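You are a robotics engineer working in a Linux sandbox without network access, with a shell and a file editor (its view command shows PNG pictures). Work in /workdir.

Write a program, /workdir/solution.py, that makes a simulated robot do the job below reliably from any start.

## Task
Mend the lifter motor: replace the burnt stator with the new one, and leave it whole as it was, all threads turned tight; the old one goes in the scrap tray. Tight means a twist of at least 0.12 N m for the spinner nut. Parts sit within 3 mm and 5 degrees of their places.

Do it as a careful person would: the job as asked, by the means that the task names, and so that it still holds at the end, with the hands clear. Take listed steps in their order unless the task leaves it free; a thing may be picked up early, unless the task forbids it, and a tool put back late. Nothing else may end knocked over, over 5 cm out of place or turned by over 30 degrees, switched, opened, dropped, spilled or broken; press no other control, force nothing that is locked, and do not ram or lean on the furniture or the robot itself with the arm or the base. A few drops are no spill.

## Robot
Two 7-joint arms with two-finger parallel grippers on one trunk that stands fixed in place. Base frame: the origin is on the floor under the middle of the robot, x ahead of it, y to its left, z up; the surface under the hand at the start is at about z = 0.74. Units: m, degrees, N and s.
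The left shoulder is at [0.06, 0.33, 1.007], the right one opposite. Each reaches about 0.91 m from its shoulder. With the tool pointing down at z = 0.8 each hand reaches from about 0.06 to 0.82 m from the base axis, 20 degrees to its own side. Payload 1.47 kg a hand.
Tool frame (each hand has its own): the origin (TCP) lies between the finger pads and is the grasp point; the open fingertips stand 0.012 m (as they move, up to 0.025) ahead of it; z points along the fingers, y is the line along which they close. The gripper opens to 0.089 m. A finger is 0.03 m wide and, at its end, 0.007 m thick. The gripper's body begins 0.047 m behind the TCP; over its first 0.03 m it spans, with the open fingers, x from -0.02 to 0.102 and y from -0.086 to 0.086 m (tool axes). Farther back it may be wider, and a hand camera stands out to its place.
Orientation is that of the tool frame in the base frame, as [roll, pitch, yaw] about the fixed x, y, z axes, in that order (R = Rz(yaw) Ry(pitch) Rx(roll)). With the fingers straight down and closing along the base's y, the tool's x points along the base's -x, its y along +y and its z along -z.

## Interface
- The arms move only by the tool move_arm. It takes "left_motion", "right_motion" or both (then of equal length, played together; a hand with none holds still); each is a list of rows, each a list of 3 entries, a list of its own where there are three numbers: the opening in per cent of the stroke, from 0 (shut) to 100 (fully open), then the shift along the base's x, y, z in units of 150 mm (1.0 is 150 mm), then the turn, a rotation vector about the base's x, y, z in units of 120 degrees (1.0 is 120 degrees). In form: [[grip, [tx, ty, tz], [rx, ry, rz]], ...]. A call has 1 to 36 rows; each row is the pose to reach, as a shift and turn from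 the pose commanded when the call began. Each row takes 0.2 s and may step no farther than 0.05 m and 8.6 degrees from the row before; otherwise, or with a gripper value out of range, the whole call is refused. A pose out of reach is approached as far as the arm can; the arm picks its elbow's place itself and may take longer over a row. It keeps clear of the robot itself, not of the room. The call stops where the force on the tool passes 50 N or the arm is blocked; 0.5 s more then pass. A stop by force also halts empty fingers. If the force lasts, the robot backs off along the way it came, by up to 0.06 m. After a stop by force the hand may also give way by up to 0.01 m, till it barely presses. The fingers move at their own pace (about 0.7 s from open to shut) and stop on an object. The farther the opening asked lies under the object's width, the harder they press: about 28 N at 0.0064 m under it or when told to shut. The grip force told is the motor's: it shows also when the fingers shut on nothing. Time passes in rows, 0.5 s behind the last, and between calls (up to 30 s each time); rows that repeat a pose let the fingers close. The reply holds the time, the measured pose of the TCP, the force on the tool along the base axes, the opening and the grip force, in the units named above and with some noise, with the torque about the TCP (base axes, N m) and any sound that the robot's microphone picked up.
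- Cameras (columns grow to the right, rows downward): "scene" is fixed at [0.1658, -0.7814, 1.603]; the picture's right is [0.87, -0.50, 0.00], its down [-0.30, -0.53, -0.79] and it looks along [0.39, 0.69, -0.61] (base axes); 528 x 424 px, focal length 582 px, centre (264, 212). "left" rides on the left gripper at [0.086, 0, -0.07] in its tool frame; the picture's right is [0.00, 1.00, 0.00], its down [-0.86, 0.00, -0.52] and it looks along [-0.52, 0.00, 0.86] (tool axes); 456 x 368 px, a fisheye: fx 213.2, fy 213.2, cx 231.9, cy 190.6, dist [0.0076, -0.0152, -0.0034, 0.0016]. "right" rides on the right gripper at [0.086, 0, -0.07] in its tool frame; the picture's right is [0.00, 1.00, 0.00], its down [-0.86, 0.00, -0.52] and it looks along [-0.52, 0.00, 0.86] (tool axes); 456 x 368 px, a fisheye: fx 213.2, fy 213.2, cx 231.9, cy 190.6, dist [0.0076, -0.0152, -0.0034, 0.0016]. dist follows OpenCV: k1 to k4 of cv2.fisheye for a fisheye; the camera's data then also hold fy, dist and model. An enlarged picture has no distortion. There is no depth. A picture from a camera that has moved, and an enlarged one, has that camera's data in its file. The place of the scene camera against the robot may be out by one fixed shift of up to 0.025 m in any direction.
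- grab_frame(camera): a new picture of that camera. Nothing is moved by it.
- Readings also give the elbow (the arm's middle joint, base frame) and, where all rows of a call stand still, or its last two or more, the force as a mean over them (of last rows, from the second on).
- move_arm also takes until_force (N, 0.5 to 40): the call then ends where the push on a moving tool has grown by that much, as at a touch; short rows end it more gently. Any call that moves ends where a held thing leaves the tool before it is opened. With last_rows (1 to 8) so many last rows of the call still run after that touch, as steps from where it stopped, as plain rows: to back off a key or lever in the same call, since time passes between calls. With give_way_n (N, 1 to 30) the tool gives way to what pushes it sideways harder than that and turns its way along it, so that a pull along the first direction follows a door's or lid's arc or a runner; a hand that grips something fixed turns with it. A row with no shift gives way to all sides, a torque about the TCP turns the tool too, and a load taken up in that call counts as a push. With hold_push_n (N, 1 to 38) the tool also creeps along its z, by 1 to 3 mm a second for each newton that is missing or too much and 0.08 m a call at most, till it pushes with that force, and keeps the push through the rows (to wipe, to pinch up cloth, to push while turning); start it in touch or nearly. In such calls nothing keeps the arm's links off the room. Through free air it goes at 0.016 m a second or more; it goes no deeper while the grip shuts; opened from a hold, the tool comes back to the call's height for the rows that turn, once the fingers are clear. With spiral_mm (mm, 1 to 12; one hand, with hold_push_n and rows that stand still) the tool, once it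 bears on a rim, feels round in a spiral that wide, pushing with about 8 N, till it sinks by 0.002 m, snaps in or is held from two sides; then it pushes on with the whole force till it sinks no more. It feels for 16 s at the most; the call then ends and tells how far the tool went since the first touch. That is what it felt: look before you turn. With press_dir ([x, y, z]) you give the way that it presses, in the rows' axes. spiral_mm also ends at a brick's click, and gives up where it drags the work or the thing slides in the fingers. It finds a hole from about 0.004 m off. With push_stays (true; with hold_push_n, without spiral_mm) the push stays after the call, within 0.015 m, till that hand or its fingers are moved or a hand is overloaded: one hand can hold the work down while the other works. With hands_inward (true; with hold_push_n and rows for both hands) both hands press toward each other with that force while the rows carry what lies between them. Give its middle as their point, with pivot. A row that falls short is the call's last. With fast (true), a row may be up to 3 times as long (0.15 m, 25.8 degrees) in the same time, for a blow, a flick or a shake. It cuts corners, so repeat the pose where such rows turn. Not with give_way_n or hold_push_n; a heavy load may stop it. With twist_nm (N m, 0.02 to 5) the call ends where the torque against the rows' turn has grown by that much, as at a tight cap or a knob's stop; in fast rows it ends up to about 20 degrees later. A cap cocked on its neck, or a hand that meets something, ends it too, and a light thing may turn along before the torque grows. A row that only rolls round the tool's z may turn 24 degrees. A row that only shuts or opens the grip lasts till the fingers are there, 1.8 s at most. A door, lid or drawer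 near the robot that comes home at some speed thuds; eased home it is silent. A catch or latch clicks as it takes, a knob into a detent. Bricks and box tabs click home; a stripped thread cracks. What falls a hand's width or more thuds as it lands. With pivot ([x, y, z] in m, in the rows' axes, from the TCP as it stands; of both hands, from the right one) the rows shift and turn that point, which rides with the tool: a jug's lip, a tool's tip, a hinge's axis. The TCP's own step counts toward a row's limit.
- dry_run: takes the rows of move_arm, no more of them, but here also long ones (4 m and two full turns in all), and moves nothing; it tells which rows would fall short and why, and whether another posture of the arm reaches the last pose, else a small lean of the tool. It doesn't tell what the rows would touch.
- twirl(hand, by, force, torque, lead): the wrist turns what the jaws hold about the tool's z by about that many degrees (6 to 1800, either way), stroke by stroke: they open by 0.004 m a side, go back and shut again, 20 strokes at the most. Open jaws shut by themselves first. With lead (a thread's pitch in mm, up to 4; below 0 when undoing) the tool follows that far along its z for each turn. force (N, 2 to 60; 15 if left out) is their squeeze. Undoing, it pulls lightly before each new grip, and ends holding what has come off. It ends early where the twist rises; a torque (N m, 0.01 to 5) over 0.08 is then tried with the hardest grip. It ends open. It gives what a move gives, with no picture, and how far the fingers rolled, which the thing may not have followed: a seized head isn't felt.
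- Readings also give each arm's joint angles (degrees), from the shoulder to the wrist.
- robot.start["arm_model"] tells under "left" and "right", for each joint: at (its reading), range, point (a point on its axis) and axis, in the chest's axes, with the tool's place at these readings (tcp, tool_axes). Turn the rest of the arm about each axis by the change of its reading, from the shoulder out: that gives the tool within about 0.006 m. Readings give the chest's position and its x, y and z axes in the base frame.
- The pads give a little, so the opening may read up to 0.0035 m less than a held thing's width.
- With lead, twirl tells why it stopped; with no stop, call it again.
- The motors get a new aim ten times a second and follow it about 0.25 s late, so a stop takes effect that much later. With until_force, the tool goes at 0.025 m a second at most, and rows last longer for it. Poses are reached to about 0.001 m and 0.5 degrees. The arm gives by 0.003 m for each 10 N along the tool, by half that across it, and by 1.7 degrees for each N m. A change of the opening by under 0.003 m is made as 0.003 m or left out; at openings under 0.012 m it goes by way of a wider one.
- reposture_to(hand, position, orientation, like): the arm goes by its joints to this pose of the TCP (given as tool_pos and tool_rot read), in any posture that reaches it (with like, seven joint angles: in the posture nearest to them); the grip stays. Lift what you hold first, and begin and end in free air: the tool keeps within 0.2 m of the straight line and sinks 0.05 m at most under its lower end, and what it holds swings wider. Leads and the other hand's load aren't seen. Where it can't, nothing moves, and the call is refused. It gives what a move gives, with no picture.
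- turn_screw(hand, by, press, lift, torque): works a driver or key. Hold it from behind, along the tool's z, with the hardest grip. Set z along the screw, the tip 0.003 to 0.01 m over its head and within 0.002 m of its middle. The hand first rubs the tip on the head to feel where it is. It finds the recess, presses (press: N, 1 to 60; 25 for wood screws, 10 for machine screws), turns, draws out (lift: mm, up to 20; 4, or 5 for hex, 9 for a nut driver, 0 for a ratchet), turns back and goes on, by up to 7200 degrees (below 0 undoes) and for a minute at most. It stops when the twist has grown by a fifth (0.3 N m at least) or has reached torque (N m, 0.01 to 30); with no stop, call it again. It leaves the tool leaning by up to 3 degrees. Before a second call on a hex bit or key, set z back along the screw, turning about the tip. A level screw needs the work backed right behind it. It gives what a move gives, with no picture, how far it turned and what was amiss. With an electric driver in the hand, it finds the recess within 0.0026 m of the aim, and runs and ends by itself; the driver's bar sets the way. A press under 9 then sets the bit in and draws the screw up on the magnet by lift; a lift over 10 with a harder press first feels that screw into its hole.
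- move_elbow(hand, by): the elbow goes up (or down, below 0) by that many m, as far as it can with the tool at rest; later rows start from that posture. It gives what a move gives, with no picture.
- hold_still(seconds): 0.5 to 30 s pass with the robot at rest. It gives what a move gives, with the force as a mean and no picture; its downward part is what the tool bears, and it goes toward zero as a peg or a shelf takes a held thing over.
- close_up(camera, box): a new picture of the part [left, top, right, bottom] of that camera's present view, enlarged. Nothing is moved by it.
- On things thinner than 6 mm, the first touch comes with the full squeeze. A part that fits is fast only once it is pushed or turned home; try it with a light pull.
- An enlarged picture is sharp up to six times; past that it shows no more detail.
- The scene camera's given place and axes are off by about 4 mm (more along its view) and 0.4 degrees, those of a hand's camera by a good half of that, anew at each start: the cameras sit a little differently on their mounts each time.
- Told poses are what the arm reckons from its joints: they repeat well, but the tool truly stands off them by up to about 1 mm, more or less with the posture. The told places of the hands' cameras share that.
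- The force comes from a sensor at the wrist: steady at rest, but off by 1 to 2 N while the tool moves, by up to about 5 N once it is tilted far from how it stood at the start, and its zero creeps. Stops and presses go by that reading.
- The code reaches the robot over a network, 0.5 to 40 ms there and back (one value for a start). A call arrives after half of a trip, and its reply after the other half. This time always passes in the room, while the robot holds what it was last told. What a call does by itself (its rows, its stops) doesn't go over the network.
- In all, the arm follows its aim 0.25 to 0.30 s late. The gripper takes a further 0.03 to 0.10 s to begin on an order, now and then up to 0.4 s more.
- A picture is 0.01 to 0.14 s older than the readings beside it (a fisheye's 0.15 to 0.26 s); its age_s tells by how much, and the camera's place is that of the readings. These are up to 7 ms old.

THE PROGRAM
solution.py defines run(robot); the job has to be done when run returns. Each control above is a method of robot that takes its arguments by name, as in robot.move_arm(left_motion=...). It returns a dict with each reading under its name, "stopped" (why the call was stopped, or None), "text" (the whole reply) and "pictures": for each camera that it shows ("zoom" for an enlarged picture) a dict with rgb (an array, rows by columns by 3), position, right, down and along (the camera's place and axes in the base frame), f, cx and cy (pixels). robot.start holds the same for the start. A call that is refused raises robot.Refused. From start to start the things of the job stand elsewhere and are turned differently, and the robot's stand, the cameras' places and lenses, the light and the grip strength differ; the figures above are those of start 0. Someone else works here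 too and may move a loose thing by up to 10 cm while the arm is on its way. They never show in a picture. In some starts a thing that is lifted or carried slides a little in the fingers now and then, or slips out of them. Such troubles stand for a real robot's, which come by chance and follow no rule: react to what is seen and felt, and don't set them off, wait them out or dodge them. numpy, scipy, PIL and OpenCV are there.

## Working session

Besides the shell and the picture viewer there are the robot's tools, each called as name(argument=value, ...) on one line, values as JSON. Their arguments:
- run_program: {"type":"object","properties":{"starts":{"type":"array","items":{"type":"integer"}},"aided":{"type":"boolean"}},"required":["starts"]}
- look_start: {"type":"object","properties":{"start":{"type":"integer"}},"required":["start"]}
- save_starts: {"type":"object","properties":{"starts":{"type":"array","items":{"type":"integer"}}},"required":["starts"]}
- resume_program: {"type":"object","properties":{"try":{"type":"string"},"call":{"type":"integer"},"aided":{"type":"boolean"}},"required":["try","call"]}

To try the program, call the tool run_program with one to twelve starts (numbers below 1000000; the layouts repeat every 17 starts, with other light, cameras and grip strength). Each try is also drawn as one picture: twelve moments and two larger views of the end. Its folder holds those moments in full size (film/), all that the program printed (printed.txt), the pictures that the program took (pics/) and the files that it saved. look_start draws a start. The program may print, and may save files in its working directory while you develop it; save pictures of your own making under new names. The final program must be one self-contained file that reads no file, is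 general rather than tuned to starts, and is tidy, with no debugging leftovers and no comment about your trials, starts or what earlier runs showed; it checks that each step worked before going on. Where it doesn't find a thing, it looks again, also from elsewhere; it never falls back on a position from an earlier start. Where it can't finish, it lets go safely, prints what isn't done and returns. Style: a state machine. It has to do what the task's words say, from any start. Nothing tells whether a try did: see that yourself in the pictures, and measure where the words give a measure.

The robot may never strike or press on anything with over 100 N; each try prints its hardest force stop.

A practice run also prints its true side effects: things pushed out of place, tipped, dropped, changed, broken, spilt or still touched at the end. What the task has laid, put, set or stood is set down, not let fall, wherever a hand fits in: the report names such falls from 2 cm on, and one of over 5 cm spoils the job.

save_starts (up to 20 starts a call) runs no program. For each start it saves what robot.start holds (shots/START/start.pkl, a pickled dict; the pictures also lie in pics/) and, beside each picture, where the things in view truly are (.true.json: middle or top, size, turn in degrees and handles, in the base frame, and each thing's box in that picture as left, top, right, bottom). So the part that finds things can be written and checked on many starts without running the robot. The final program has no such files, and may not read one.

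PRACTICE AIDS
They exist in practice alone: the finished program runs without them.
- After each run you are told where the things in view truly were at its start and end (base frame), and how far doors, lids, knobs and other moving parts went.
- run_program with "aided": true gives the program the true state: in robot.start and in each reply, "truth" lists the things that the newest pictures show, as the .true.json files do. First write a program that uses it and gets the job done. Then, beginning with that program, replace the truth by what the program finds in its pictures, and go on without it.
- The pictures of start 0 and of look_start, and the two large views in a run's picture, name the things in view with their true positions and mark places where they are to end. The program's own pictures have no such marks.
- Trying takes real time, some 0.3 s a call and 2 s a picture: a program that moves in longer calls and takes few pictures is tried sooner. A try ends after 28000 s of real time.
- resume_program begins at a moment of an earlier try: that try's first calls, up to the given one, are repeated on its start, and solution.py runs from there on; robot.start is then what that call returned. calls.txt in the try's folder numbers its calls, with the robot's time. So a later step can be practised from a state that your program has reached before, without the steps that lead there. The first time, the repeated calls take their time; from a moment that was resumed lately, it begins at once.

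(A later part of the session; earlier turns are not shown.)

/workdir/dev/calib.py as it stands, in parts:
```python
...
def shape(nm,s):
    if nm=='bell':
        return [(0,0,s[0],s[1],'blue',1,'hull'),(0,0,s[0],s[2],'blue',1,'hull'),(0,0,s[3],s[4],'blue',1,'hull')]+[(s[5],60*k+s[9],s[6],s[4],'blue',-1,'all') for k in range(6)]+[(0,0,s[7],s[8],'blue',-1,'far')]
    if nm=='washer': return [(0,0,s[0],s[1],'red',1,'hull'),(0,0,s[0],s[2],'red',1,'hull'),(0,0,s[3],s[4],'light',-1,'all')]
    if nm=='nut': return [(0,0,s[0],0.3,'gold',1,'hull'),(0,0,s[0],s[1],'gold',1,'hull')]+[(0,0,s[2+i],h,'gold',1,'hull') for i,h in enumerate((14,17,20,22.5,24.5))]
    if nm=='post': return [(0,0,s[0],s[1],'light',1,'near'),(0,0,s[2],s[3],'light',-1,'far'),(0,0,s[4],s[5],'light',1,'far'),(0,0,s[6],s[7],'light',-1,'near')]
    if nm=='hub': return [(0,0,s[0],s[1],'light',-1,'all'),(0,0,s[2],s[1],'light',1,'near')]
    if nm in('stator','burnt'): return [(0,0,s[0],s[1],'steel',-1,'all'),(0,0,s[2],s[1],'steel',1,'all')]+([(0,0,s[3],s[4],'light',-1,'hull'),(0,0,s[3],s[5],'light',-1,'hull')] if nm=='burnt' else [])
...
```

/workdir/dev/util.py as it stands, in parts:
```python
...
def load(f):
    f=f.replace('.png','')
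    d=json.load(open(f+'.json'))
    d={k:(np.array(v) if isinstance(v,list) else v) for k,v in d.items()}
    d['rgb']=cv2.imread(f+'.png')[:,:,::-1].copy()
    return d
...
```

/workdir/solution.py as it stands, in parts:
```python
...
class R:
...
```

View /workdir/m.png

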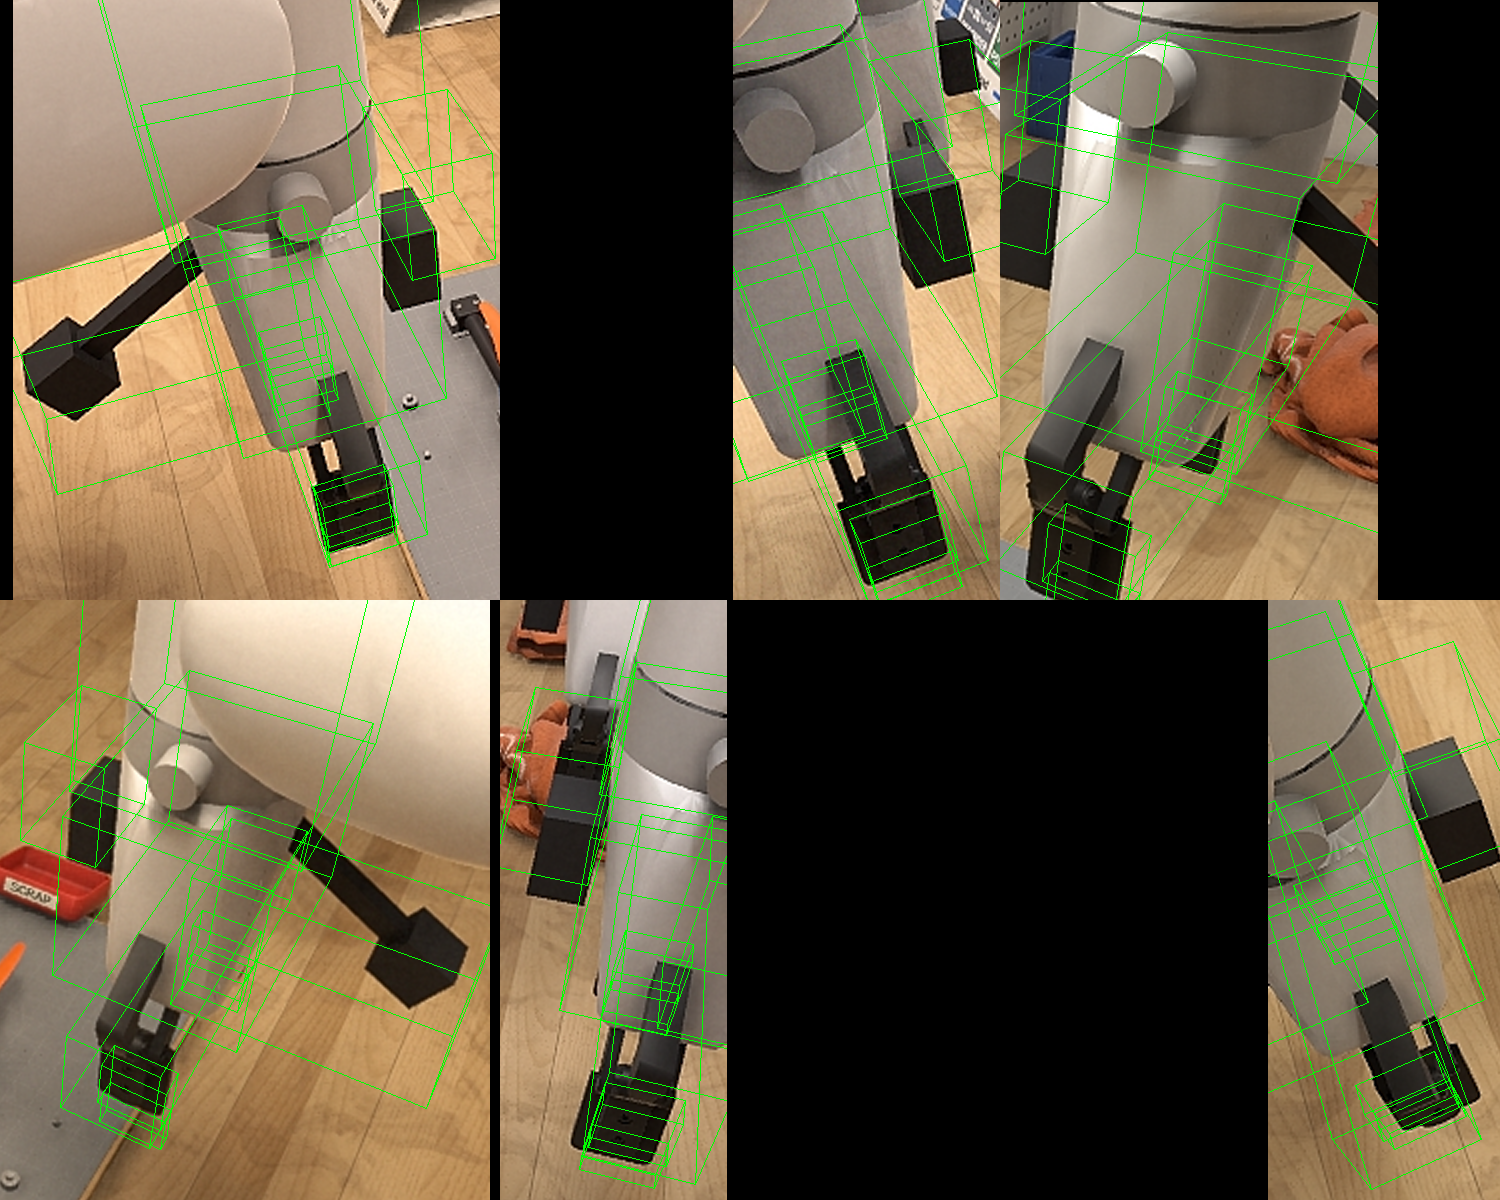

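```bash
mkdir -p /workdir/sol; cd /workdir/sol; cat > a_geo.py <<'E'
"""Mend the lifter motor: strip it, swap the burnt stator for the new one, build it up again.

The job is a state machine (class Job). Every thing is measured by fitting its outline to
enlarged pictures of the hands' cameras, just before it is touched and again once it is held.
Lengths are in metres (the parts' drawings in millimetres), angles in degrees.
"""
import itertools
from collections import namedtuple

import cv2
import numpy as np
from scipy.spatial.transform import Rotation

MM = 0.001
X, Y, UP = np.eye(3)


class Trouble(Exception):
    """A step did not work out; its state may be tried again."""


# ----------------------------------------------------------------------------- geometry

def norm(vectors):
    return np.linalg.norm(vectors, axis=-1)


def unit(vectors):
    return vectors / (norm(vectors)[..., None] + 1e-12)


def wrap(angle, period=360.0):
    return (angle + period / 2) % period - period / 2


def toward(angle):
    """The level unit vector(s) with that azimuth."""
    angle = np.radians(angle)
    return np.stack([np.cos(angle), np.sin(angle), 0.0 * angle], axis=-1)


def azimuth(vector):
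    return np.degrees(np.arctan2(vector[1], vector[0]))


def angle_between(a, b):
    return np.degrees(np.arctan2(norm(np.cross(a, b)), a @ b))


def turn(vector):
    """The rotation matrix of a rotation vector."""
    return Rotation.from_rotvec(vector, degrees=True).as_matrix()


def turn_of(matrix):
    return Rotation.from_matrix(matrix).as_rotvec(degrees=True)


def align(a, b):
    """The smallest rotation that takes direction a to direction b."""
    pivot = np.cross(a, b)
    return turn(angle_between(a, b) * (unit(pivot) if norm(pivot) > 1e-9 else X))


class Pose:
    """A frame. A part's has its origin amid its underside and z along its axis."""

    def __init__(self, pos, rot=np.eye(3)):
        self.pos = np.array(pos, float)
        self.rot = rot

    def __call__(self, points):
        return self.pos + np.asarray(points) @ self.rot.T

    def __matmul__(self, other):
        return Pose(self(other.pos), self.rot @ other.rot)

    def __add__(self, shift):
        return Pose(self.pos + shift, self.rot)

    def inverse(self):
        return Pose(-self.rot.T @ self.pos, self.rot.T)

    def raised(self, height):
        return self + height * self.axis

    def upright(self):
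        return Pose(self.pos, align(self.axis, UP) @ self.rot)

    @property
    def axis(self):
        return self.rot[:, 2]

    @property
    def tilt(self):
        return angle_between(self.axis, UP)

    @property
    def yaw(self):
        return azimuth(self.upright().rot[:, 0])

E
cat > b_vis.py <<'E'

# ----------------------------------------------------------------------------- vision

# Weights of R, G and B whose sum falls when an edge is crossed outward. ANY takes any edge.
BLUE, RED, GOLD = np.array([(-1, 0, 1), (1, -1.3, 0.3), (0, 1, -1)], float)
LIGHT, STEEL, DARK = np.array([(0.33, 0.33, 0.33), (0, 0, 1), (-1, 0, 0)], float)
ANY = np.zeros(3)
NEAR, ALL, FAR = 1, 0, -1

Edge = namedtuple("Edge", "points tangents outward tints sides")
Fit = namedtuple("Fit", "pose support")


class View:
    """An enlarged picture with its pinhole camera and the pose of the hand that took it."""

    def __init__(self, picture, eye, tool):
        self.eye, self.tool = eye, tool
        self.axes = np.array([picture["right"], picture["down"], picture["along"]], float)
        self.focal = picture["f"]
        self.centre = np.array([picture["cx"], picture["cy"]])
        rgb = np.asarray(picture["rgb"], np.float32)
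        gain = 200.0 / max(float(np.percentile(rgb.max(axis=2), 90)), 80.0)
        self.rgb = cv2.GaussianBlur(gain * rgb, (0, 0), 1.0)
        self.size = np.array(rgb.shape[1::-1])

    def project(self, points):
        local = (points - self.eye) @ self.axes.T
        return self.centre + self.focal * local[..., :2] / local[..., 2:]

    def hit(self, pixel, height):
        """Where the ray through a pixel meets a level plane."""
        ray = np.append((np.array(pixel) - self.centre) / self.focal, 1.0) @ self.axes
        return self.eye + ray * (height - self.eye[2]) / ray[2]

    def scale(self, point):
        """Pixels per metre at that point."""
        return self.focal / ((point - self.eye) @ self.axes[2])

    def contains(self, pixels):
        return np.all((pixels > 1) & (pixels < self.size - 2), axis=-1)

    def slopes(self, points, normals):
        """How fast each point's image runs along its normal as the point moves."""
        local = (points - self.eye) @ self.axes.T
        radial = -np.sum(normals * local[:, :2], axis=1) / local[:, 2]
        return self.focal / local[:, 2:] * np.column_stack([normals, radial]) @ self.axes


def sample(image, pixels):
    pixels = pixels.astype(np.float32)
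    return cv2.remap(image, pixels[..., 0], pixels[..., 1], cv2.INTER_LINEAR,
                     borderMode=cv2.BORDER_REPLICATE)


def edge(points, tangents, outward, tint, side=ALL):
    columns = np.broadcast_arrays(points * MM, tangents, outward, tint)
    return Edge(*columns, np.full(len(points), side))


def ring(radius, height, count=180):
    return radius * toward(np.arange(count) * 360.0 / count) + height * UP


def rim(radius, height, tint, side=ALL, count=40, centre=0.0):
    """A circular edge; side picks the half that is near to the camera or far from it."""
    outward = ring(1.0, 0.0, count)
    points = ring(radius, height, count) + centre
    return edge(points, np.cross(UP, outward), outward, tint, side)


def line(start, end, outward, tint, count=12):
    points = np.linspace(start, end, count)
    return edge(points, unit(points[-1] - points[0]), np.array(outward, float), tint)


class Outline:
    """What a thing shows in a picture: the silhouette of its convex hull, and edges on it."""

    NORMALS = ring(1.0, 0.0, 90)[:, :2]

    def __init__(self, edges=(), hull=(), tint=ANY):
        self.edges = Edge(*map(np.concatenate, zip(*edges))) if edges else None
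        self.hull = np.concatenate(hull) * MM if hull else None
        self.tint = tint

    def trace(self, pose, view):
        """Points of the outline in the room, with their image normals and their tints."""
        pieces = []
        if self.hull is not None:
            cloud = pose(self.hull)
            points = cloud[np.argmax(view.project(cloud) @ self.NORMALS.T, axis=0)]
            pieces.append((points, self.NORMALS, np.tile(self.tint, (len(points), 1))))
        if self.edges is not None:
            edges = self.edges
            seen = edges.sides * (edges.outward @ pose.inverse()(view.eye)) >= 0
            points = pose(edges.points[seen])
            tangents, outward = (
                view.project(points + 0.1 * MM * way[seen] @ pose.rot.T) - view.project(points)
                for way in (edges.tangents, edges.outward))
            normals = unit(tangents[:, ::-1] * [1, -1])
            normals *= np.sign(np.sum(normals * outward, axis=1))[:, None]
            pieces.append((points, normals, edges.tints[seen]))
        return [np.concatenate(column) for column in zip(*pieces)]


def contrast(gradients, tints):
    """Strength of the expected kind of edge, from outward colour gradients (n, k, 3)."""
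    tinted = -np.einsum("nkc,nc->nk", gradients, tints)
    return np.where(tints.any(axis=1)[:, None], tinted, 0.6 * norm(gradients))


def find_edges(view, pixels, normals, tints, span):
    """Offset along each normal to the best edge within span pixels, and whether there is one."""
    steps = np.arange(-span, span + 0.1, 0.5)
    colours = sample(view.rgb, pixels[:, None] + steps[:, None] * normals[:, None])
    strength = contrast(np.gradient(colours, 0.5, axis=1), tints)
    before, middle, after = strength[:, :-2], strength[:, 1:-1], strength[:, 2:]
    peaks = (middle >= before) & (middle > after) & (middle > 2.0)
    merit = peaks * np.sqrt(np.abs(middle)) * np.exp(-(steps[1:-1] / span) ** 2)
    best = np.arange(len(pixels)), np.argmax(merit, axis=1)
    bend = np.minimum(before[best] - 2 * middle[best] + after[best], -1e-6)
    offsets = steps[1:-1][best[1]] + 0.25 * np.clip((before[best] - after[best]) / bend, -1, 1)
    return offsets, peaks[best] & view.contains(pixels)


def slide(outline, view, guesses, radius):
    """Slide each guessed pose across the picture to where its outline matches; best first."""
    span = radius * view.scale(guesses[0].pos)
    pitch = max(span / 16, 1.5)
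    steps = np.arange(-span, span + 0.1, pitch)
    shifts = np.array(list(itertools.product(steps, steps)))
    soft = cv2.GaussianBlur(view.rgb, (0, 0), max(0.7 * pitch, 1.5))
    down, right = np.gradient(soft * max(0.7 * pitch, 1.5), axis=(0, 1))
    found = []
    for pose in guesses:
        points, normals, tints = (column[::2] for column in outline.trace(pose, view))
        pixels = view.project(points)[:, None] + shifts
        gradients = (sample(right, pixels) * normals[:, None, :1]
                     + sample(down, pixels) * normals[:, None, 1:])
        scores = np.mean(np.tanh(contrast(gradients, tints) / 12) * view.contains(pixels), axis=0)
        middle = points.mean(axis=0)
        moved = view.hit(view.project(middle) + shifts[np.argmax(scores)], middle[2])
        found.append((scores.max(), pose + (moved - middle)))
    return [pose for _, pose in sorted(found, key=lambda pair: -pair[0])]


def refine(outline, views, guess, spread, spans=(10, 7, 5, 4, 3, 3)):
    """Fit a pose to the edges. spread: expected error along, then about, the guess's axes."""
    frame = np.kron(np.eye(2), guess.rot)
    spread = np.concatenate([spread[:3], np.radians(spread[3:])]) + 1e-7
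    prior = frame @ np.diag(spread ** -2.0) @ frame.T
    pose, support = guess, 0.0
    for span in spans:
        rows, misses, matched = [], [], []
        for view in views:
            points, normals, tints = outline.trace(pose, view)
            offsets, found = find_edges(view, view.project(points), normals, tints, span)
            slopes = view.slopes(points, normals)
            rows.append(np.hstack([slopes, np.cross(points - pose.pos, slopes)])[found])
            misses.append(offsets[found])
            matched.append(found & (np.abs(offsets) < 1.5))
        rows, misses = np.concatenate(rows), np.concatenate(misses)
        support = float(np.mean(np.concatenate(matched)))
        drift = np.append(pose.pos - guess.pos, np.radians(turn_of(pose.rot @ guess.rot.T)))
        step = np.zeros(6)
        for _ in range(4):
            weights = 0.25 / (1 + ((misses - rows @ step) / (0.3 * span)) ** 2)
            step = np.linalg.solve(rows.T * weights @ rows + prior,
                                   rows.T * weights @ misses - prior @ drift)
        pose = Pose(pose.pos + step[:3], turn(np.degrees(step[3:])) @ pose.rot)
    return Fit(pose, support)


def match(outline, view, guesses, radius, spread, tries=3):
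    """The best fit of an outline that lies within radius of one of the guessed poses."""
    starts = slide(outline, view, guesses, radius)[:tries]
    return max((refine(outline, [view], pose, spread) for pose in starts),
               key=lambda fit: fit.support)

E
cat > d_arm.py <<'E'

# ----------------------------------------------------------------------------- the robot

STROKE = 0.0889
FINGER_HALF_WIDTH = 0.015


def fingertip(gap):
    """How far the fingertips stand ahead of the TCP; they swing on 55 mm links."""
    return np.sqrt(0.055 ** 2 - (gap / 2 - 0.009) ** 2) - 0.030


def tool_rot(heading, lean=0.0):
    """Fingers down and the camera's side toward heading; lean tips the fingers that way."""
    return turn(heading * UP) @ turn(-lean * Y) @ np.diag([1.0, -1.0, -1.0])


def heading_of(rot):
    return azimuth(rot[:, 1]) + 90.0


class Rig:
    """The robot's controls, and its latest readings."""

    def __init__(self, robot):
        self.robot = robot
        self.readings = robot.start

    def call(self, control, **arguments):
        try:
            reply = getattr(self.robot, control)(**arguments)
        except self.robot.Refused as refusal:
            raise Trouble(f"{control} was refused: {refusal}") from refusal
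        if "left_tool_pos" in reply:
            self.readings = reply
        return reply


class Arm:
    """One arm with its gripper and its camera."""

    def __init__(self, rig, side):
        self.rig, self.side = rig, side
        start = rig.robot.start
        chest = Pose(start["chest position"], np.array(start["chest axes"]).T)
        self.shoulder = chest(start["arm_model"][side]["point"][0])
        self.aim = self.pose
        self.opening = self.gap
        self.lens = start["pictures"][side]
        lens_axes = np.array([self.lens[name] for name in ("right", "down", "along")]).T
        self.mount = self.pose.inverse() @ Pose(self.lens["position"], lens_axes)
        self.told_mounts = [self.mount.pos]

    def read(self, name):
        return self.rig.readings[f"{self.side}_{name}"]

    @property
    def pose(self):
        rot = Rotation.from_euler("xyz", self.read("tool_rot"), degrees=True).as_matrix()
        return Pose(self.read("tool_pos"), rot)

    @property
    def gap(self):
        return self.read("finger_gap")

    @property
    def force(self):
        return np.array(self.read("wrist_force"))

    def outward(self, point):
        return azimuth(point - self.shoulder)

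    def roll(self, pose):
        """Heading from the outward direction, which is about the last joint's angle."""
        return wrap(heading_of(pose.rot) - self.outward(pose.pos))

    def slack(self, pose):
        """How much farther the arm could stretch at that pose."""
        wrist = pose.raised(-0.247).pos - self.shoulder
        across = norm(np.cross(wrist, pose.axis)) - 0.076
        return 0.649 - np.hypot(wrist @ pose.axis, across)

    def path(self, goal, step):
        """Poses on the straight way to goal, rolling the way that the last joint allows."""
        start, joint = self.aim, self.read("joint angles")[6]
        first = self.outward(start.pos) + joint + wrap(self.roll(start) - joint)
        swing = self.outward(goal.pos) + self.roll(goal) - first
        if abs(wrap(swing)) < 2.0:
            swing = wrap(swing)
        bend = turn_of(turn(-swing * UP) @ goal.rot @ start.rot.T)
        shift = goal.pos - start.pos
        count = int(np.ceil(max(norm(shift) / step, (abs(swing) + norm(bend)) / 8.0, 1.0)))
        poses = [Pose(start.pos + part * shift, turn(part * swing * UP) @ turn(part * bend) @ start.rot)
                 for part in np.arange(1, count + 1) / count]
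        calls = int(np.ceil(max(count / 36, (abs(swing) + norm(bend)) / 160)))
        return np.array_split(np.array(poses, object), calls)

    def play(self, poses, **options):
        """One call of move_arm; keeps track of the commanded pose, which rows start from."""
        start = self.aim
        rows = [[100.0 * min(self.opening / STROKE, 1.0), ((pose.pos - start.pos) / 0.15).tolist(),
                 (turn_of(pose.rot @ start.rot.T) / 120.0).tolist()] for pose in poses]
        reply = self.rig.call("move_arm", **{f"{self.side}_motion": rows}, **options)
        goal, reached = poses[-1], self.pose
        error = reached.pos - goal.pos
        if reply["stopped"]:
            way = unit(goal.pos - start.pos)
            goal = goal + (error @ way) * way
            error = reached.pos - goal.pos
        if norm(error) > 2.5 * MM or norm(turn_of(reached.rot @ goal.rot.T)) > 1.5:
            self.aim = reached
        else:
            self.aim = goal if options else goal + 0.3 * error
        return reply

    def move(self, goal, step=0.04):
        """Move through free air."""
        for poses in self.path(goal, step):
            stopped = self.play(poses)["stopped"]
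            if stopped:
                raise Trouble(f"the {self.side} arm {stopped}")
        if norm(self.pose.pos - goal.pos) > 4 * MM:
            raise Trouble(f"the {self.side} arm fell short of its goal")

    def feel(self, goal, force, step=1.5 * MM):
        """Creep to goal; tells whether something stopped the hand on the way."""
        return any(self.play(poses, until_force=force)["stopped"] for poses in self.path(goal, step))

    def grip(self, opening):
        self.opening = opening
        self.play([self.aim])

    def look(self, point, field):
        """An enlarged picture about a point, showing a square of that width there."""
        ray = (self.pose @ self.mount).inverse()(point)
        off_axis = np.radians(angle_between(ray, UP))
        pixel = [self.lens["cx"], self.lens["cy"]] + self.lens["f"] * off_axis * unit(ray[:2])
        size = np.array(self.lens["rgb"].shape[1::-1])
        half = int(np.clip(self.lens["f"] * np.arctan(field / 2 / norm(ray)), 36, size.min() / 2))
        middle = np.clip(np.round(pixel), half, size - half)
        box = [int(value) for value in np.append(middle - half, middle + half)]
        picture = self.rig.call("close_up", camera=self.side, box=box)["pictures"]["zoom"]
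        # The camera's told place is steadier than the tool's, so the tool is placed from it.
        told = self.pose
        self.told_mounts.append(told.inverse()(picture["position"]))
        tool = Pose(picture["position"] - told.rot @ np.mean(self.told_mounts, axis=0), told.rot)
        return View(picture, tool(self.mount.pos), tool)

E
cd /workdir; cat > dev/collect.py <<'E'

import pickle
def run(robot):
    rig=Rig(robot); L,R=Arm(rig,'left'),Arm(rig,'right'); out=[]; T={}
    raw=rig.call
    def call(control,**kw):
        rep=raw(control,**kw)
        t=rep.get('truth')
        for o in (t['things'] if isinstance(t,dict) else t or []):
            T[o['name']+('' if 'centre' in o else ' top')]=o
        if control=='close_up': call.pic=rep['pictures']['zoom']; call.keys=list(rep)
        return rep
    rig.call=call
    def snap(a,tag,P,field):
        v=a.look(np.array(P,float),field)
        out.append(dict(tag=tag,side=a.side,pic=call.pic,eye=v.eye,tool=(v.tool.pos,v.tool.rot),gap=a.gap,mount=a.mount.pos))
    def vantage(a,P):
        h=a.outward(P); return Pose(P-0.13*toward(h)+0.23*UP,tool_rot(h,25))
    for a,s in((R,-1),(L,1)):
        a.move(Pose([0.38,s*0.33,1.0],tool_rot(s*90)))
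        print(a.side,a.read('joint angles'),rig.readings['time'])
        for k in(-1,1): snap(a,'finger',a.pose([0.005,k*(a.gap/2+.003),fingertip(a.gap)-.004]),0.04)
    print(call.keys)
    call('grab_frame',camera='scene')
    P=np.array([0.68,0.08,0.755]); L.move(vantage(L,P)); snap(L,'wide',P,0.42); print(L.read('joint angles'))
    M=np.array(T['motor bell']['centre'])
    snap(L,'motor',M+0.01*UP,0.1); snap(L,'prop',M,0.3)
    P=M*[1,1,0]+[0.02,-0.1,0.755]; L.move(vantage(L,P)); snap(L,'wide',P,0.42); print(L.read('joint angles'))
    call('grab_frame',camera='left')
    st=np.array(T['new stator']['centre']); tr=np.array(T['scrap tray']['centre'] if 'scrap tray' in T else T['scrap tray top']['top'])
    snap(L,'stator',st,0.08); snap(L,'tray',tr,0.15)
    for h in (90,-90):
        L.move(Pose([M[0],M[1],0.89],tool_rot(h))); snap(L,'motor',M+0.012*UP,0.075); print(L.read('joint angles'))
    snap(L,'prop',M,0.24)
    L.move(Pose([0.38,0.4,1.0],tool_rot(0,25)))
    for tag,P,f in(('stator',st,0.06),('tray',tr,0.14)):
        R.move(Pose(P*[1,1,0]+0.98*UP-0.1*toward(R.outward(P)),tool_rot(R.outward(P),45)))
        g=Pose(P*[1,1,0]+0.885*UP-0.03*toward(R.outward(P)),tool_rot(R.outward(P),45))
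        if R.slack(g)>0.01:
            R.move(g); snap(R,tag,P,f); print('R',R.slack(g),R.read('joint angles'))
    print(call('dry_run',right_motion=[[100,[0,0,0.2],[0,0,0]]])); print(call('dry_run',right_motion=[[100,[2,0,0.2],[0,0,0]]]))
    pickle.dump((out,T),open('views.pkl','wb'))
E
cat sol/a_geo.py sol/b_vis.py sol/d_arm.py dev/collect.py > solution.py; python3 -c "import solution"
```

```text
(no output)
```

run_program(starts=[0,1,3,4,9,11,13,15], aided=true)

```text
start 0: the program crashed; ended at 3 s after 1 calls; force stops 0; side effects: none; picture: runs/011_start0/film.png
truly, at the start (base frame, m): new stator middle [0.596, -0.175, 0.761], turned 148.0 degrees; lifter propeller middle [0.64, 0.03, 0.808], turned -90.0 degrees; propeller washer middle [0.64, 0.03, 0.816], turned -90.0 degrees; motor bell middle [0.64, 0.03, 0.804], turned -90.0 degrees; spinner nut middle [0.64, 0.03, 0.832], turned -90.0 degrees; scrap tray top [0.704, -0.086, 0.758], turned 122.0 degrees; motor boom middle [0.64, 0.096, 0.774], turned -90.0 degrees; motor repair board middle [0.64, 0.03, 0.755], turned -90.0 degrees
truly, at the end (base frame, m): new stator middle [0.596, -0.175, 0.761], turned 148.0 degrees; lifter propeller middle [0.64, 0.03, 0.808], turned -90.0 degrees; propeller washer middle [0.64, 0.03, 0.816], turned -90.0 degrees; motor bell middle [0.64, 0.03, 0.804], turned -90.0 degrees; spinner nut middle [0.64, 0.03, 0.832], turned -90.0 degrees; scrap tray top [0.704, -0.086, 0.758], turned 122.0 degrees; motor boom middle [0.64, 0.096, 0.774], turned -90.0 degrees; motor repair board middle [0.64, 0.03, 0.755], turned -90.0 degrees
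Traceback (most recent call last):
  File "solution.py", line 449, in run
    a.move(Pose([0.38,s*0.33,1.0],tool_rot(s*90)))
    ~~~~~~^^^^^^^^^^^^^^^^^^^^^^^^^^^^^^^^^^^^^^^^
  File "solution.py", line 404, in move
    raise Trouble(f"the {self.side} arm fell short of its goal")
<run_path>.Trouble: the right arm fell short of its goal

start 1: the program crashed; ended at 4 s after 1 calls; force stops 0; side effects: none; picture: runs/011_start1/film.png
truly, at the start (base frame, m): new stator middle [0.708, 0.103, 0.761], turned 44.0 degrees; lifter propeller middle [0.74, 0.18, 0.808], turned -90.0 degrees; propeller washer middle [0.74, 0.18, 0.816], turned -90.0 degrees; motor bell middle [0.74, 0.18, 0.804], turned -90.0 degrees; spinner nut middle [0.74, 0.18, 0.832], turned -90.0 degrees; scrap tray top [0.751, -0.054, 0.754], turned -57.0 degrees; motor boom middle [0.74, 0.245, 0.774], turned -90.0 degrees; motor repair board middle [0.74, 0.18, 0.755], turned -90.0 degrees
truly, at the end (base frame, m): new stator middle [0.708, 0.103, 0.761], turned 44.0 degrees; lifter propeller middle [0.74, 0.18, 0.808], turned -90.0 degrees; propeller washer middle [0.74, 0.18, 0.816], turned -90.0 degrees; motor bell middle [0.74, 0.18, 0.804], turned -90.0 degrees; spinner nut middle [0.74, 0.18, 0.832], turned -90.0 degrees; scrap tray top [0.751, -0.054, 0.754], turned -57.0 degrees; orange crew t-shirt middle [0.498, -0.4, 0.77], its own corners (two of the hem, then the upper outer ends) [[0.421, -0.379, 0.742], [0.487, -0.429, 0.745], [0.486, -0.486, 0.741], [0.443, -0.311, 0.741]], the middle of its top edge [0.597, -0.425, 0.749], 18% lying open; motor boom middle [0.74, 0.245, 0.774], turned -90.0 degrees; motor repair board middle [0.74, 0.18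, 0.755], turned -90.0 degrees
Traceback (most recent call last):
  File "solution.py", line 449, in run
    a.move(Pose([0.38,s*0.33,1.0],tool_rot(s*90)))
    ~~~~~~^^^^^^^^^^^^^^^^^^^^^^^^^^^^^^^^^^^^^^^^
  File "solution.py", line 404, in move
    raise Trouble(f"the {self.side} arm fell short of its goal")
<run_path>.Trouble: the right arm fell short of its goal

start 3: the program crashed; ended at 3 s after 1 calls; force stops 0; side effects: none; picture: runs/011_start3/film.png
truly, at the start (base frame, m): new stator middle [0.682, -0.035, 0.761], turned -144.0 degrees; lifter propeller middle [0.69, 0.08, 0.808], turned -90.0 degrees; propeller washer middle [0.69, 0.08, 0.816], turned -90.0 degrees; motor bell middle [0.69, 0.08, 0.804], turned -90.0 degrees; spinner nut middle [0.69, 0.08, 0.832], turned -90.0 degrees; scrap tray top [0.773, -0.114, 0.758], turned 12.0 degrees; scrap tray middle [0.773, -0.114, 0.766], turned 12.0 degrees; motor repair board middle [0.69, 0.08, 0.755], turned -90.0 degrees
truly, at the end (base frame, m): new stator middle [0.682, -0.035, 0.761], turned -144.0 degrees; lifter propeller middle [0.69, 0.08, 0.808], turned -90.0 degrees; propeller washer middle [0.69, 0.08, 0.816], turned -90.0 degrees; motor bell middle [0.69, 0.08, 0.804], turned -90.0 degrees; spinner nut middle [0.69, 0.08, 0.832], turned -90.0 degrees; scrap tray top [0.773, -0.114, 0.758], turned 12.0 degrees; orange crew t-shirt middle [0.449, -0.5, 0.77], its own corners (two of the hem, then the upper outer ends) [[0.371, -0.479, 0.742], [0.437, -0.529, 0.745], [0.436, -0.586, 0.741], [0.393, -0.411, 0.741]], the middle of its top edge [0.547, -0.525, 0.749], 18% lying open
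Traceback (most recent call last):
  File "solution.py", line 449, in run
    a.move(Pose([0.38,s*0.33,1.0],tool_rot(s*90)))
    ~~~~~~^^^^^^^^^^^^^^^^^^^^^^^^^^^^^^^^^^^^^^^^
  File "solution.py", line 404, in move
    raise Trouble(f"the {self.side} arm fell short of its goal")
<run_path>.Trouble: the right arm fell short of its goal

start 4: the program crashed; ended at 4 s after 1 calls; force stops 0; side effects: none; picture: runs/011_start4/film.png
truly, at the start (base frame, m): new stator middle [0.72, -0.189, 0.756], turned 40.0 degrees; lifter propeller middle [0.64, 0.03, 0.808], turned -90.0 degrees; propeller washer middle [0.64, 0.03, 0.816], turned -90.0 degrees; motor bell middle [0.64, 0.03, 0.804], turned -90.0 degrees; spinner nut middle [0.64, 0.03, 0.832], turned -90.0 degrees; scrap tray top [0.735, -0.081, 0.758], turned -5.0 degrees; motor boom middle [0.64, 0.096, 0.774], turned -90.0 degrees; motor repair board middle [0.64, 0.03, 0.755], turned -90.0 degrees
truly, at the end (base frame, m): new stator middle [0.72, -0.189, 0.756], turned 40.0 degrees; lifter propeller middle [0.64, 0.03, 0.808], turned -90.0 degrees; motor bell middle [0.64, 0.03, 0.804], turned -90.0 degrees; spinner nut middle [0.64, 0.03, 0.832], turned -90.0 degrees; scrap tray top [0.735, -0.081, 0.758], turned -5.0 degrees; motor boom middle [0.64, 0.096, 0.774], turned -90.0 degrees; motor repair board middle [0.64, 0.03, 0.755], turned -90.0 degrees
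Traceback (most recent call last):
  File "solution.py", line 449, in run
    a.move(Pose([0.38,s*0.33,1.0],tool_rot(s*90)))
    ~~~~~~^^^^^^^^^^^^^^^^^^^^^^^^^^^^^^^^^^^^^^^^
  File "solution.py", line 404, in move
    raise Trouble(f"the {self.side} arm fell short of its goal")
<run_path>.Trouble: the right arm fell short of its goal

start 9: the program crashed; ended at 3 s after 1 calls; force stops 0; side effects: none; picture: runs/011_start9/film.png
truly, at the start (base frame, m): new stator middle [0.689, -0.152, 0.747], turned 95.0 degrees; lifter propeller middle [0.64, 0.08, 0.808], turned -90.0 degrees; propeller washer middle [0.64, 0.08, 0.816], turned -90.0 degrees; motor bell middle [0.64, 0.08, 0.804], turned -90.0 degrees; spinner nut middle [0.64, 0.08, 0.832], turned -90.0 degrees; scrap tray top [0.728, 0.124, 0.758], turned 179.0 degrees; motor boom middle [0.64, 0.146, 0.774], turned -90.0 degrees; motor repair board middle [0.64, 0.08, 0.755], turned -90.0 degrees; scrap tray middle [0.728, 0.124, 0.766], turned 179.0 degrees; orange crew t-shirt middle [0.399, -0.5, 0.77], its own corners (two of the hem, then the upper outer ends) [[0.321, -0.479, 0.742], [0.387, -0.529, 0.745], [0.386, -0.586, 0.741], [0.343, -0.411, 0.741]], the middle of its top edge [0.497, -0.525, 0.749], 18% lying open
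truly, at the end (base frame, m): new stator middle [0.689, -0.152, 0.747], turned 95.0 degrees; lifter propeller middle [0.64, 0.08, 0.808], turned -90.0 degrees; propeller washer middle [0.64, 0.08, 0.816], turned -90.0 degrees; motor bell middle [0.64, 0.08, 0.804], turned -90.0 degrees; spinner nut middle [0.64, 0.08, 0.832], turned -90.0 degrees; scrap tray top [0.728, 0.124, 0.758], turned 179.0 degrees; orange crew t-shirt middle [0.399, -0.5, 0.77], its own corners (two of the hem, then the upper outer ends) [[0.321, -0.479, 0.742], [0.387, -0.529, 0.745], [0.386, -0.586, 0.741], [0.343, -0.411, 0.741]], the middle of its top edge [0.497, -0.525, 0.749], 18% lying open; motor boom middle [0.64, 0.146, 0.774], turned -90.0 degrees; motor repair board middle [0.64, 0.08, 0.755], turned -90.0 degrees; scrap tray middle [0.728, 0.124, 0.766], turned 179.0 degrees
Traceback (most recent call last):
  File "solution.py", line 449, in run
    a.move(Pose([0.38,s*0.33,1.0],tool_rot(s*90)))
    ~~~~~~^^^^^^^^^^^^^^^^^^^^^^^^^^^^^^^^^^^^^^^^
  File "solution.py", line 404, in move
    raise Trouble(f"the {self.side} arm fell short of its goal")
<run_path>.Trouble: the right arm fell short of its goal

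start 11: the program crashed; ended at 4 s after 1 calls; force stops 0; side effects: none; picture: runs/011_start11/film.png
truly, at the start (base frame, m): new stator middle [0.715, 0.163, 0.761], turned -23.0 degrees; lifter propeller middle [0.64, 0.18, 0.808], turned -90.0 degrees; propeller washer middle [0.64, 0.18, 0.816], turned -90.0 degrees; motor bell middle [0.64, 0.18, 0.804], turned -90.0 degrees; spinner nut middle [0.64, 0.18, 0.832], turned -90.0 degrees; scrap tray top [0.677, -0.037, 0.756], turned 179.0 degrees; motor boom middle [0.64, 0.245, 0.774], turned -90.0 degrees; scrap tray middle [0.677, -0.04, 0.763], turned 179.0 degrees; motor repair board middle [0.64, 0.18, 0.755], turned -90.0 degrees
truly, at the end (base frame, m): new stator middle [0.715, 0.163, 0.761], turned -23.0 degrees; lifter propeller middle [0.64, 0.18, 0.808], turned -90.0 degrees; propeller washer middle [0.64, 0.18, 0.816], turned -90.0 degrees; motor bell middle [0.64, 0.18, 0.804], turned -90.0 degrees; spinner nut middle [0.64, 0.18, 0.832], turned -90.0 degrees; scrap tray top [0.677, -0.037, 0.756], turned 179.0 degrees; orange crew t-shirt middle [0.398, -0.4, 0.77], its own corners (two of the hem, then the upper outer ends) [[0.321, -0.379, 0.742], [0.387, -0.429, 0.745], [0.386, -0.486, 0.741], [0.343, -0.311, 0.741]], the middle of its top edge [0.497, -0.425, 0.749], 18% lying open; motor boom middle [0.64, 0.245, 0.774], turned -90.0 degrees; motor repair board middle [0.64, 0.18, 0.755], turned -90.0 degrees
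Traceback (most recent call last):
  File "solution.py", line 449, in run
    a.move(Pose([0.38,s*0.33,1.0],tool_rot(s*90)))
    ~~~~~~^^^^^^^^^^^^^^^^^^^^^^^^^^^^^^^^^^^^^^^^
  File "solution.py", line 404, in move
    raise Trouble(f"the {self.side} arm fell short of its goal")
<run_path>.Trouble: the right arm fell short of its goal

start 13: the program crashed; ended at 3 s after 1 calls; force stops 0; side effects: none; picture: runs/011_start13/film.png
truly, at the start (base frame, m): new stator middle [0.682, -0.141, 0.755], turned 50.0 degrees; lifter propeller middle [0.69, 0.08, 0.808], turned -90.0 degrees; propeller washer middle [0.69, 0.08, 0.816], turned -90.0 degrees; motor bell middle [0.69, 0.08, 0.804], turned -90.0 degrees; spinner nut middle [0.69, 0.08, 0.832], turned -90.0 degrees; scrap tray top [0.769, -0.013, 0.758], turned 41.0 degrees; motor boom middle [0.69, 0.146, 0.774], turned -90.0 degrees; motor repair board middle [0.69, 0.08, 0.755], turned -90.0 degrees
truly, at the end (base frame, m): new stator middle [0.682, -0.141, 0.755], turned 50.0 degrees; lifter propeller middle [0.69, 0.08, 0.808], turned -90.0 degrees; propeller washer middle [0.69, 0.08, 0.816], turned -90.0 degrees; motor bell middle [0.69, 0.08, 0.804], turned -90.0 degrees; spinner nut middle [0.69, 0.08, 0.832], turned -90.0 degrees; scrap tray top [0.769, -0.013, 0.758], turned 41.0 degrees; orange crew t-shirt middle [0.449, -0.5, 0.77], its own corners (two of the hem, then the upper outer ends) [[0.371, -0.479, 0.742], [0.437, -0.529, 0.745], [0.436, -0.586, 0.741], [0.393, -0.411, 0.741]], the middle of its top edge [0.547, -0.525, 0.749], 18% lying open; motor boom middle [0.69, 0.146, 0.774], turned -90.0 degrees; motor repair board middle [0.69, 0.08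, 0.755], turned -90.0 degrees
Traceback (most recent call last):
  File "solution.py", line 449, in run
    a.move(Pose([0.38,s*0.33,1.0],tool_rot(s*90)))
    ~~~~~~^^^^^^^^^^^^^^^^^^^^^^^^^^^^^^^^^^^^^^^^
  File "solution.py", line 404, in move
    raise Trouble(f"the {self.side} arm fell short of its goal")
<run_path>.Trouble: the right arm fell short of its goal

start 15: the program crashed; ended at 3 s after 1 calls; force stops 0; side effects: none; picture: runs/011_start15/film.png
truly, at the start (base frame, m): new stator middle [0.596, -0.008, 0.761], turned -161.0 degrees; lifter propeller middle [0.64, 0.08, 0.808], turned -90.0 degrees; motor bell middle [0.64, 0.08, 0.804], turned -90.0 degrees; spinner nut middle [0.64, 0.08, 0.832], turned -90.0 degrees; scrap tray top [0.598, -0.117, 0.758], turned 8.0 degrees; scrap tray middle [0.598, -0.117, 0.766], turned 8.0 degrees; motor boom middle [0.64, 0.146, 0.774], turned -90.0 degrees
truly, at the end (base frame, m): new stator middle [0.596, -0.008, 0.761], turned -161.0 degrees; lifter propeller middle [0.64, 0.08, 0.808], turned -90.0 degrees; motor bell middle [0.64, 0.08, 0.804], turned -90.0 degrees; spinner nut middle [0.64, 0.08, 0.832], turned -90.0 degrees; scrap tray top [0.598, -0.117, 0.758], turned 8.0 degrees; orange crew t-shirt middle [0.399, -0.5, 0.77], its own corners (two of the hem, then the upper outer ends) [[0.321, -0.479, 0.742], [0.387, -0.529, 0.745], [0.386, -0.586, 0.741], [0.343, -0.411, 0.741]], the middle of its top edge [0.497, -0.525, 0.749], 18% lying open; scrap tray middle [0.598, -0.117, 0.766], turned 8.0 degrees; motor boom middle [0.64, 0.146, 0.774], turned -90.0 degrees
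Traceback (most recent call last):
  File "solution.py", line 449, in run
    a.move(Pose([0.38,s*0.33,1.0],tool_rot(s*90)))
    ~~~~~~^^^^^^^^^^^^^^^^^^^^^^^^^^^^^^^^^^^^^^^^
  File "solution.py", line 404, in move
    raise Trouble(f"the {self.side} arm fell short of its goal")
<run_path>.Trouble: the right arm fell short of its goal
```

```bash
cd /workdir; cat runs/011_start0/calls.txt | cut -c1-600; ls runs/011_start0 runs/011_start0/*/; python3 - <<'E'
import pickle,solution as S,numpy as np
np.set_printoptions(precision=3,suppress=True)
d=pickle.load(open('shots/0/start.pkl','rb'))
class Rb:
    start=d
    class Refused(Exception): pass
    def move_arm(s,**k): print(np.array([r[1]+r[2] for r in k['right_motion']])*[.15,.15,.15,120,120,120]); return dict(d,stopped=None)
rig=S.Rig(Rb()); a=S.Arm(rig,'right')
try: a.move(S.Pose([0.38,-0.33,1.0],S.tool_rot(-90)))
except Exception as e: print(e)
E
```

```text
1 2.9 s move_arm
runs/011_start0:
calls.txt
film
film.png
pics
printed.txt
solution.py

runs/011_start0/film/:
00_0s.png
01_0s.png
02_0s.png
03_0s.png
04_0s.png
05_0s.png
06_3s.png
07_3s.png
08_3s.png
09_3s.png
10_3s.png
11_3s.png

runs/011_start0/pics/:
000_left.json
000_left.png
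000_right.json
000_right.png
000_scene.json
000_scene.png
[[-0.003 -0.011 -0.008 -0.001  0.008  7.492]
 [-0.006 -0.021 -0.016 -0.002  0.017 14.983]
 [-0.009 -0.032 -0.023 -0.005  0.025 22.475]
 [-0.012 -0.042 -0.031 -0.009  0.033 29.967]
 [-0.015 -0.053 -0.039 -0.014  0.04  37.458]
 [-0.018 -0.063 -0.047 -0.02   0.047 44.95 ]
 [-0.021 -0.074 -0.054 -0.027  0.054 52.442]
 [-0.024 -0.084 -0.062 -0.035  0.06  59.933]
 [-0.026 -0.095 -0.07  -0.044  0.066 67.425]
 [-0.029 -0.105 -0.078 -0.055  0.071 74.917]
 [-0.032 -0.116 -0.085 -0.066  0.075 82.408]
 [-0.035 -0.126 -0.093 -0.079  0.078 89.9  ]]
the right arm fell short of its goal
```

```bash
cd /workdir; python3 - <<'E'
s=open('dev/collect.py').read()
s=s.replace("        return rep\n","        if control=='move_arm':\n            h='left' if 'left_motion' in kw else 'right'; print(h,len(kw[h+'_motion']),rep[h+'_tool_pos'],rep[h+'_tool_rot'],rep[h+'_joint angles'],rep['stopped'],[l for l in rep['text'].split('\\n') if not l.startswith(('left_','right_','chest'))])\n        return rep\n")
open('dev/collect.py','w').write(s)
E
cat sol/a_geo.py sol/b_vis.py sol/d_arm.py dev/collect.py | sed 's/raise Trouble(f"the {self.side} arm fell short of its goal")/print("SHORT",self.pose.pos-goal.pos); self.play([self.aim]*2)/' > solution.py
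```

```text
(no output)
```

run_program(starts=[0], aided=true)

```text
start 0: the program crashed; ended at 33 s after 27 calls; force stops 0; side effects: none; picture: runs/012_start0/film.png
truly, at the start (base frame, m): new stator middle [0.596, -0.175, 0.761], turned 148.0 degrees; lifter propeller middle [0.64, 0.03, 0.808], turned -90.0 degrees; propeller washer middle [0.64, 0.03, 0.816], turned -90.0 degrees; motor bell middle [0.64, 0.03, 0.804], turned -90.0 degrees; spinner nut middle [0.64, 0.03, 0.832], turned -90.0 degrees; scrap tray top [0.704, -0.086, 0.758], turned 122.0 degrees; motor boom middle [0.64, 0.096, 0.774], turned -90.0 degrees; motor repair board middle [0.64, 0.03, 0.755], turned -90.0 degrees
truly, at the end (base frame, m): new stator middle [0.596, -0.175, 0.761], turned 148.0 degrees; lifter propeller middle [0.64, 0.03, 0.808], turned -90.0 degrees; propeller washer middle [0.64, 0.03, 0.816], turned -90.0 degrees; motor bell middle [0.64, 0.03, 0.804], turned -90.0 degrees; spinner nut middle [0.64, 0.03, 0.832], turned -90.0 degrees; burnt stator middle [0.64, 0.03, 0.785], turned -90.0 degrees; scrap tray top [0.704, -0.086, 0.758], turned 122.0 degrees; orange crew t-shirt middle [0.399, -0.55, 0.77], its own corners (two of the hem, then the upper outer ends) [[0.321, -0.529, 0.742], [0.387, -0.579, 0.745], [0.386, -0.636, 0.741], [0.343, -0.461, 0.741]], the middle of its top edge [0.497, -0.575, 0.749], 18% lying open; video plug middle [0.453, 0.658, 0.746], turned 90.0 degrees
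 20.1, 70.4, 107.4] None ['time: 22.3', "left joints allow a turn about the tool's z of: [300.0, -80.0]"]
[45.3, 44.1, -28.1, 70.5, 20.1, 70.4, 107.4]
left 12 [0.6397, 0.0297, 0.8905] [-179.8, -0.2, -4.0] [35.4, 41.1, -12.0, 71.8, 8.3, 67.9, 19.2] None ['time: 25.4', "left joints allow a turn about the tool's z of: [210.0, -170.0]"]
left 11 [0.6399, 0.03, 0.89] [-179.9, 0.1, -90.0] [25.9, 40.6, 2.2, 71.8, -1.7, 67.6, -61.8] None ['time: 28.2', "left joints allow a turn about the tool's z of: [120.0, -260.0]"]
[25.9, 40.6, 2.2, 71.8, -1.7, 67.6, -61.8]
left 15 [0.3792, 0.4001, 0.9998] [179.8, -25.3, 0.0] [-7.8, -51.0, -7.6, 160.1, 0.2, 46.0, -14.1] None ['time: 31.9', "left joints allow a turn about the tool's z of: [210.0, -240.0]"]
right 11 [0.3841, -0.3164, 1.0104] [179.9, 0.1, -99.8] [140.4, -114.0, -24.1, 125.3, -67.8, 156.2, -175.5] None ['time: 32.6', "right hand out of reach, approached as far as the arm can: row 1 (row 1: the arm would meet the robot's body; short by 0.008 m and 6.0 degrees)", "right joints allow a turn about the tool's z of: [360.0, 0.0]"]
Traceback (most recent call last):
  File "solution.py", line 312, in call
    reply = getattr(self.robot, control)(**arguments)
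Refused: row 1 steps farther than a row can; nothing moved

The above exception was the direct cause of the following exception:

Traceback (most recent call last):
  File "solution.py", line 468, in run
    R.move(Pose(P*[1,1,0]+0.98*UP-0.1*toward(R.outward(P)),tool_rot(R.outward(P),45)))
    ~~~~~~^^^^^^^^^^^^^^^^^^^^^^^^^^^^^^^^^^^^^^^^^^^^^^^^^^^^^^^^^^^^^^^^^^^^^^^^^^^^
  File "solution.py", line 400, in move
    stopped = self.play(poses)["stopped"]
              ~~~~~~~~~^^^^^^^
  File "solution.py", line 384, in play
    reply = self.rig.call("move_arm", **{f"{self.side}_motion": rows}, **options)
  File "solution.py", line 436, in call
    rep=raw(control,**kw)
  File "solution.py", line 314, in call
    raise Trouble(f"{control} was refused: {refusal}") from refusal
<run_path>.Trouble: move_arm was refused: row 1 steps farther than a row can; nothing moved
```

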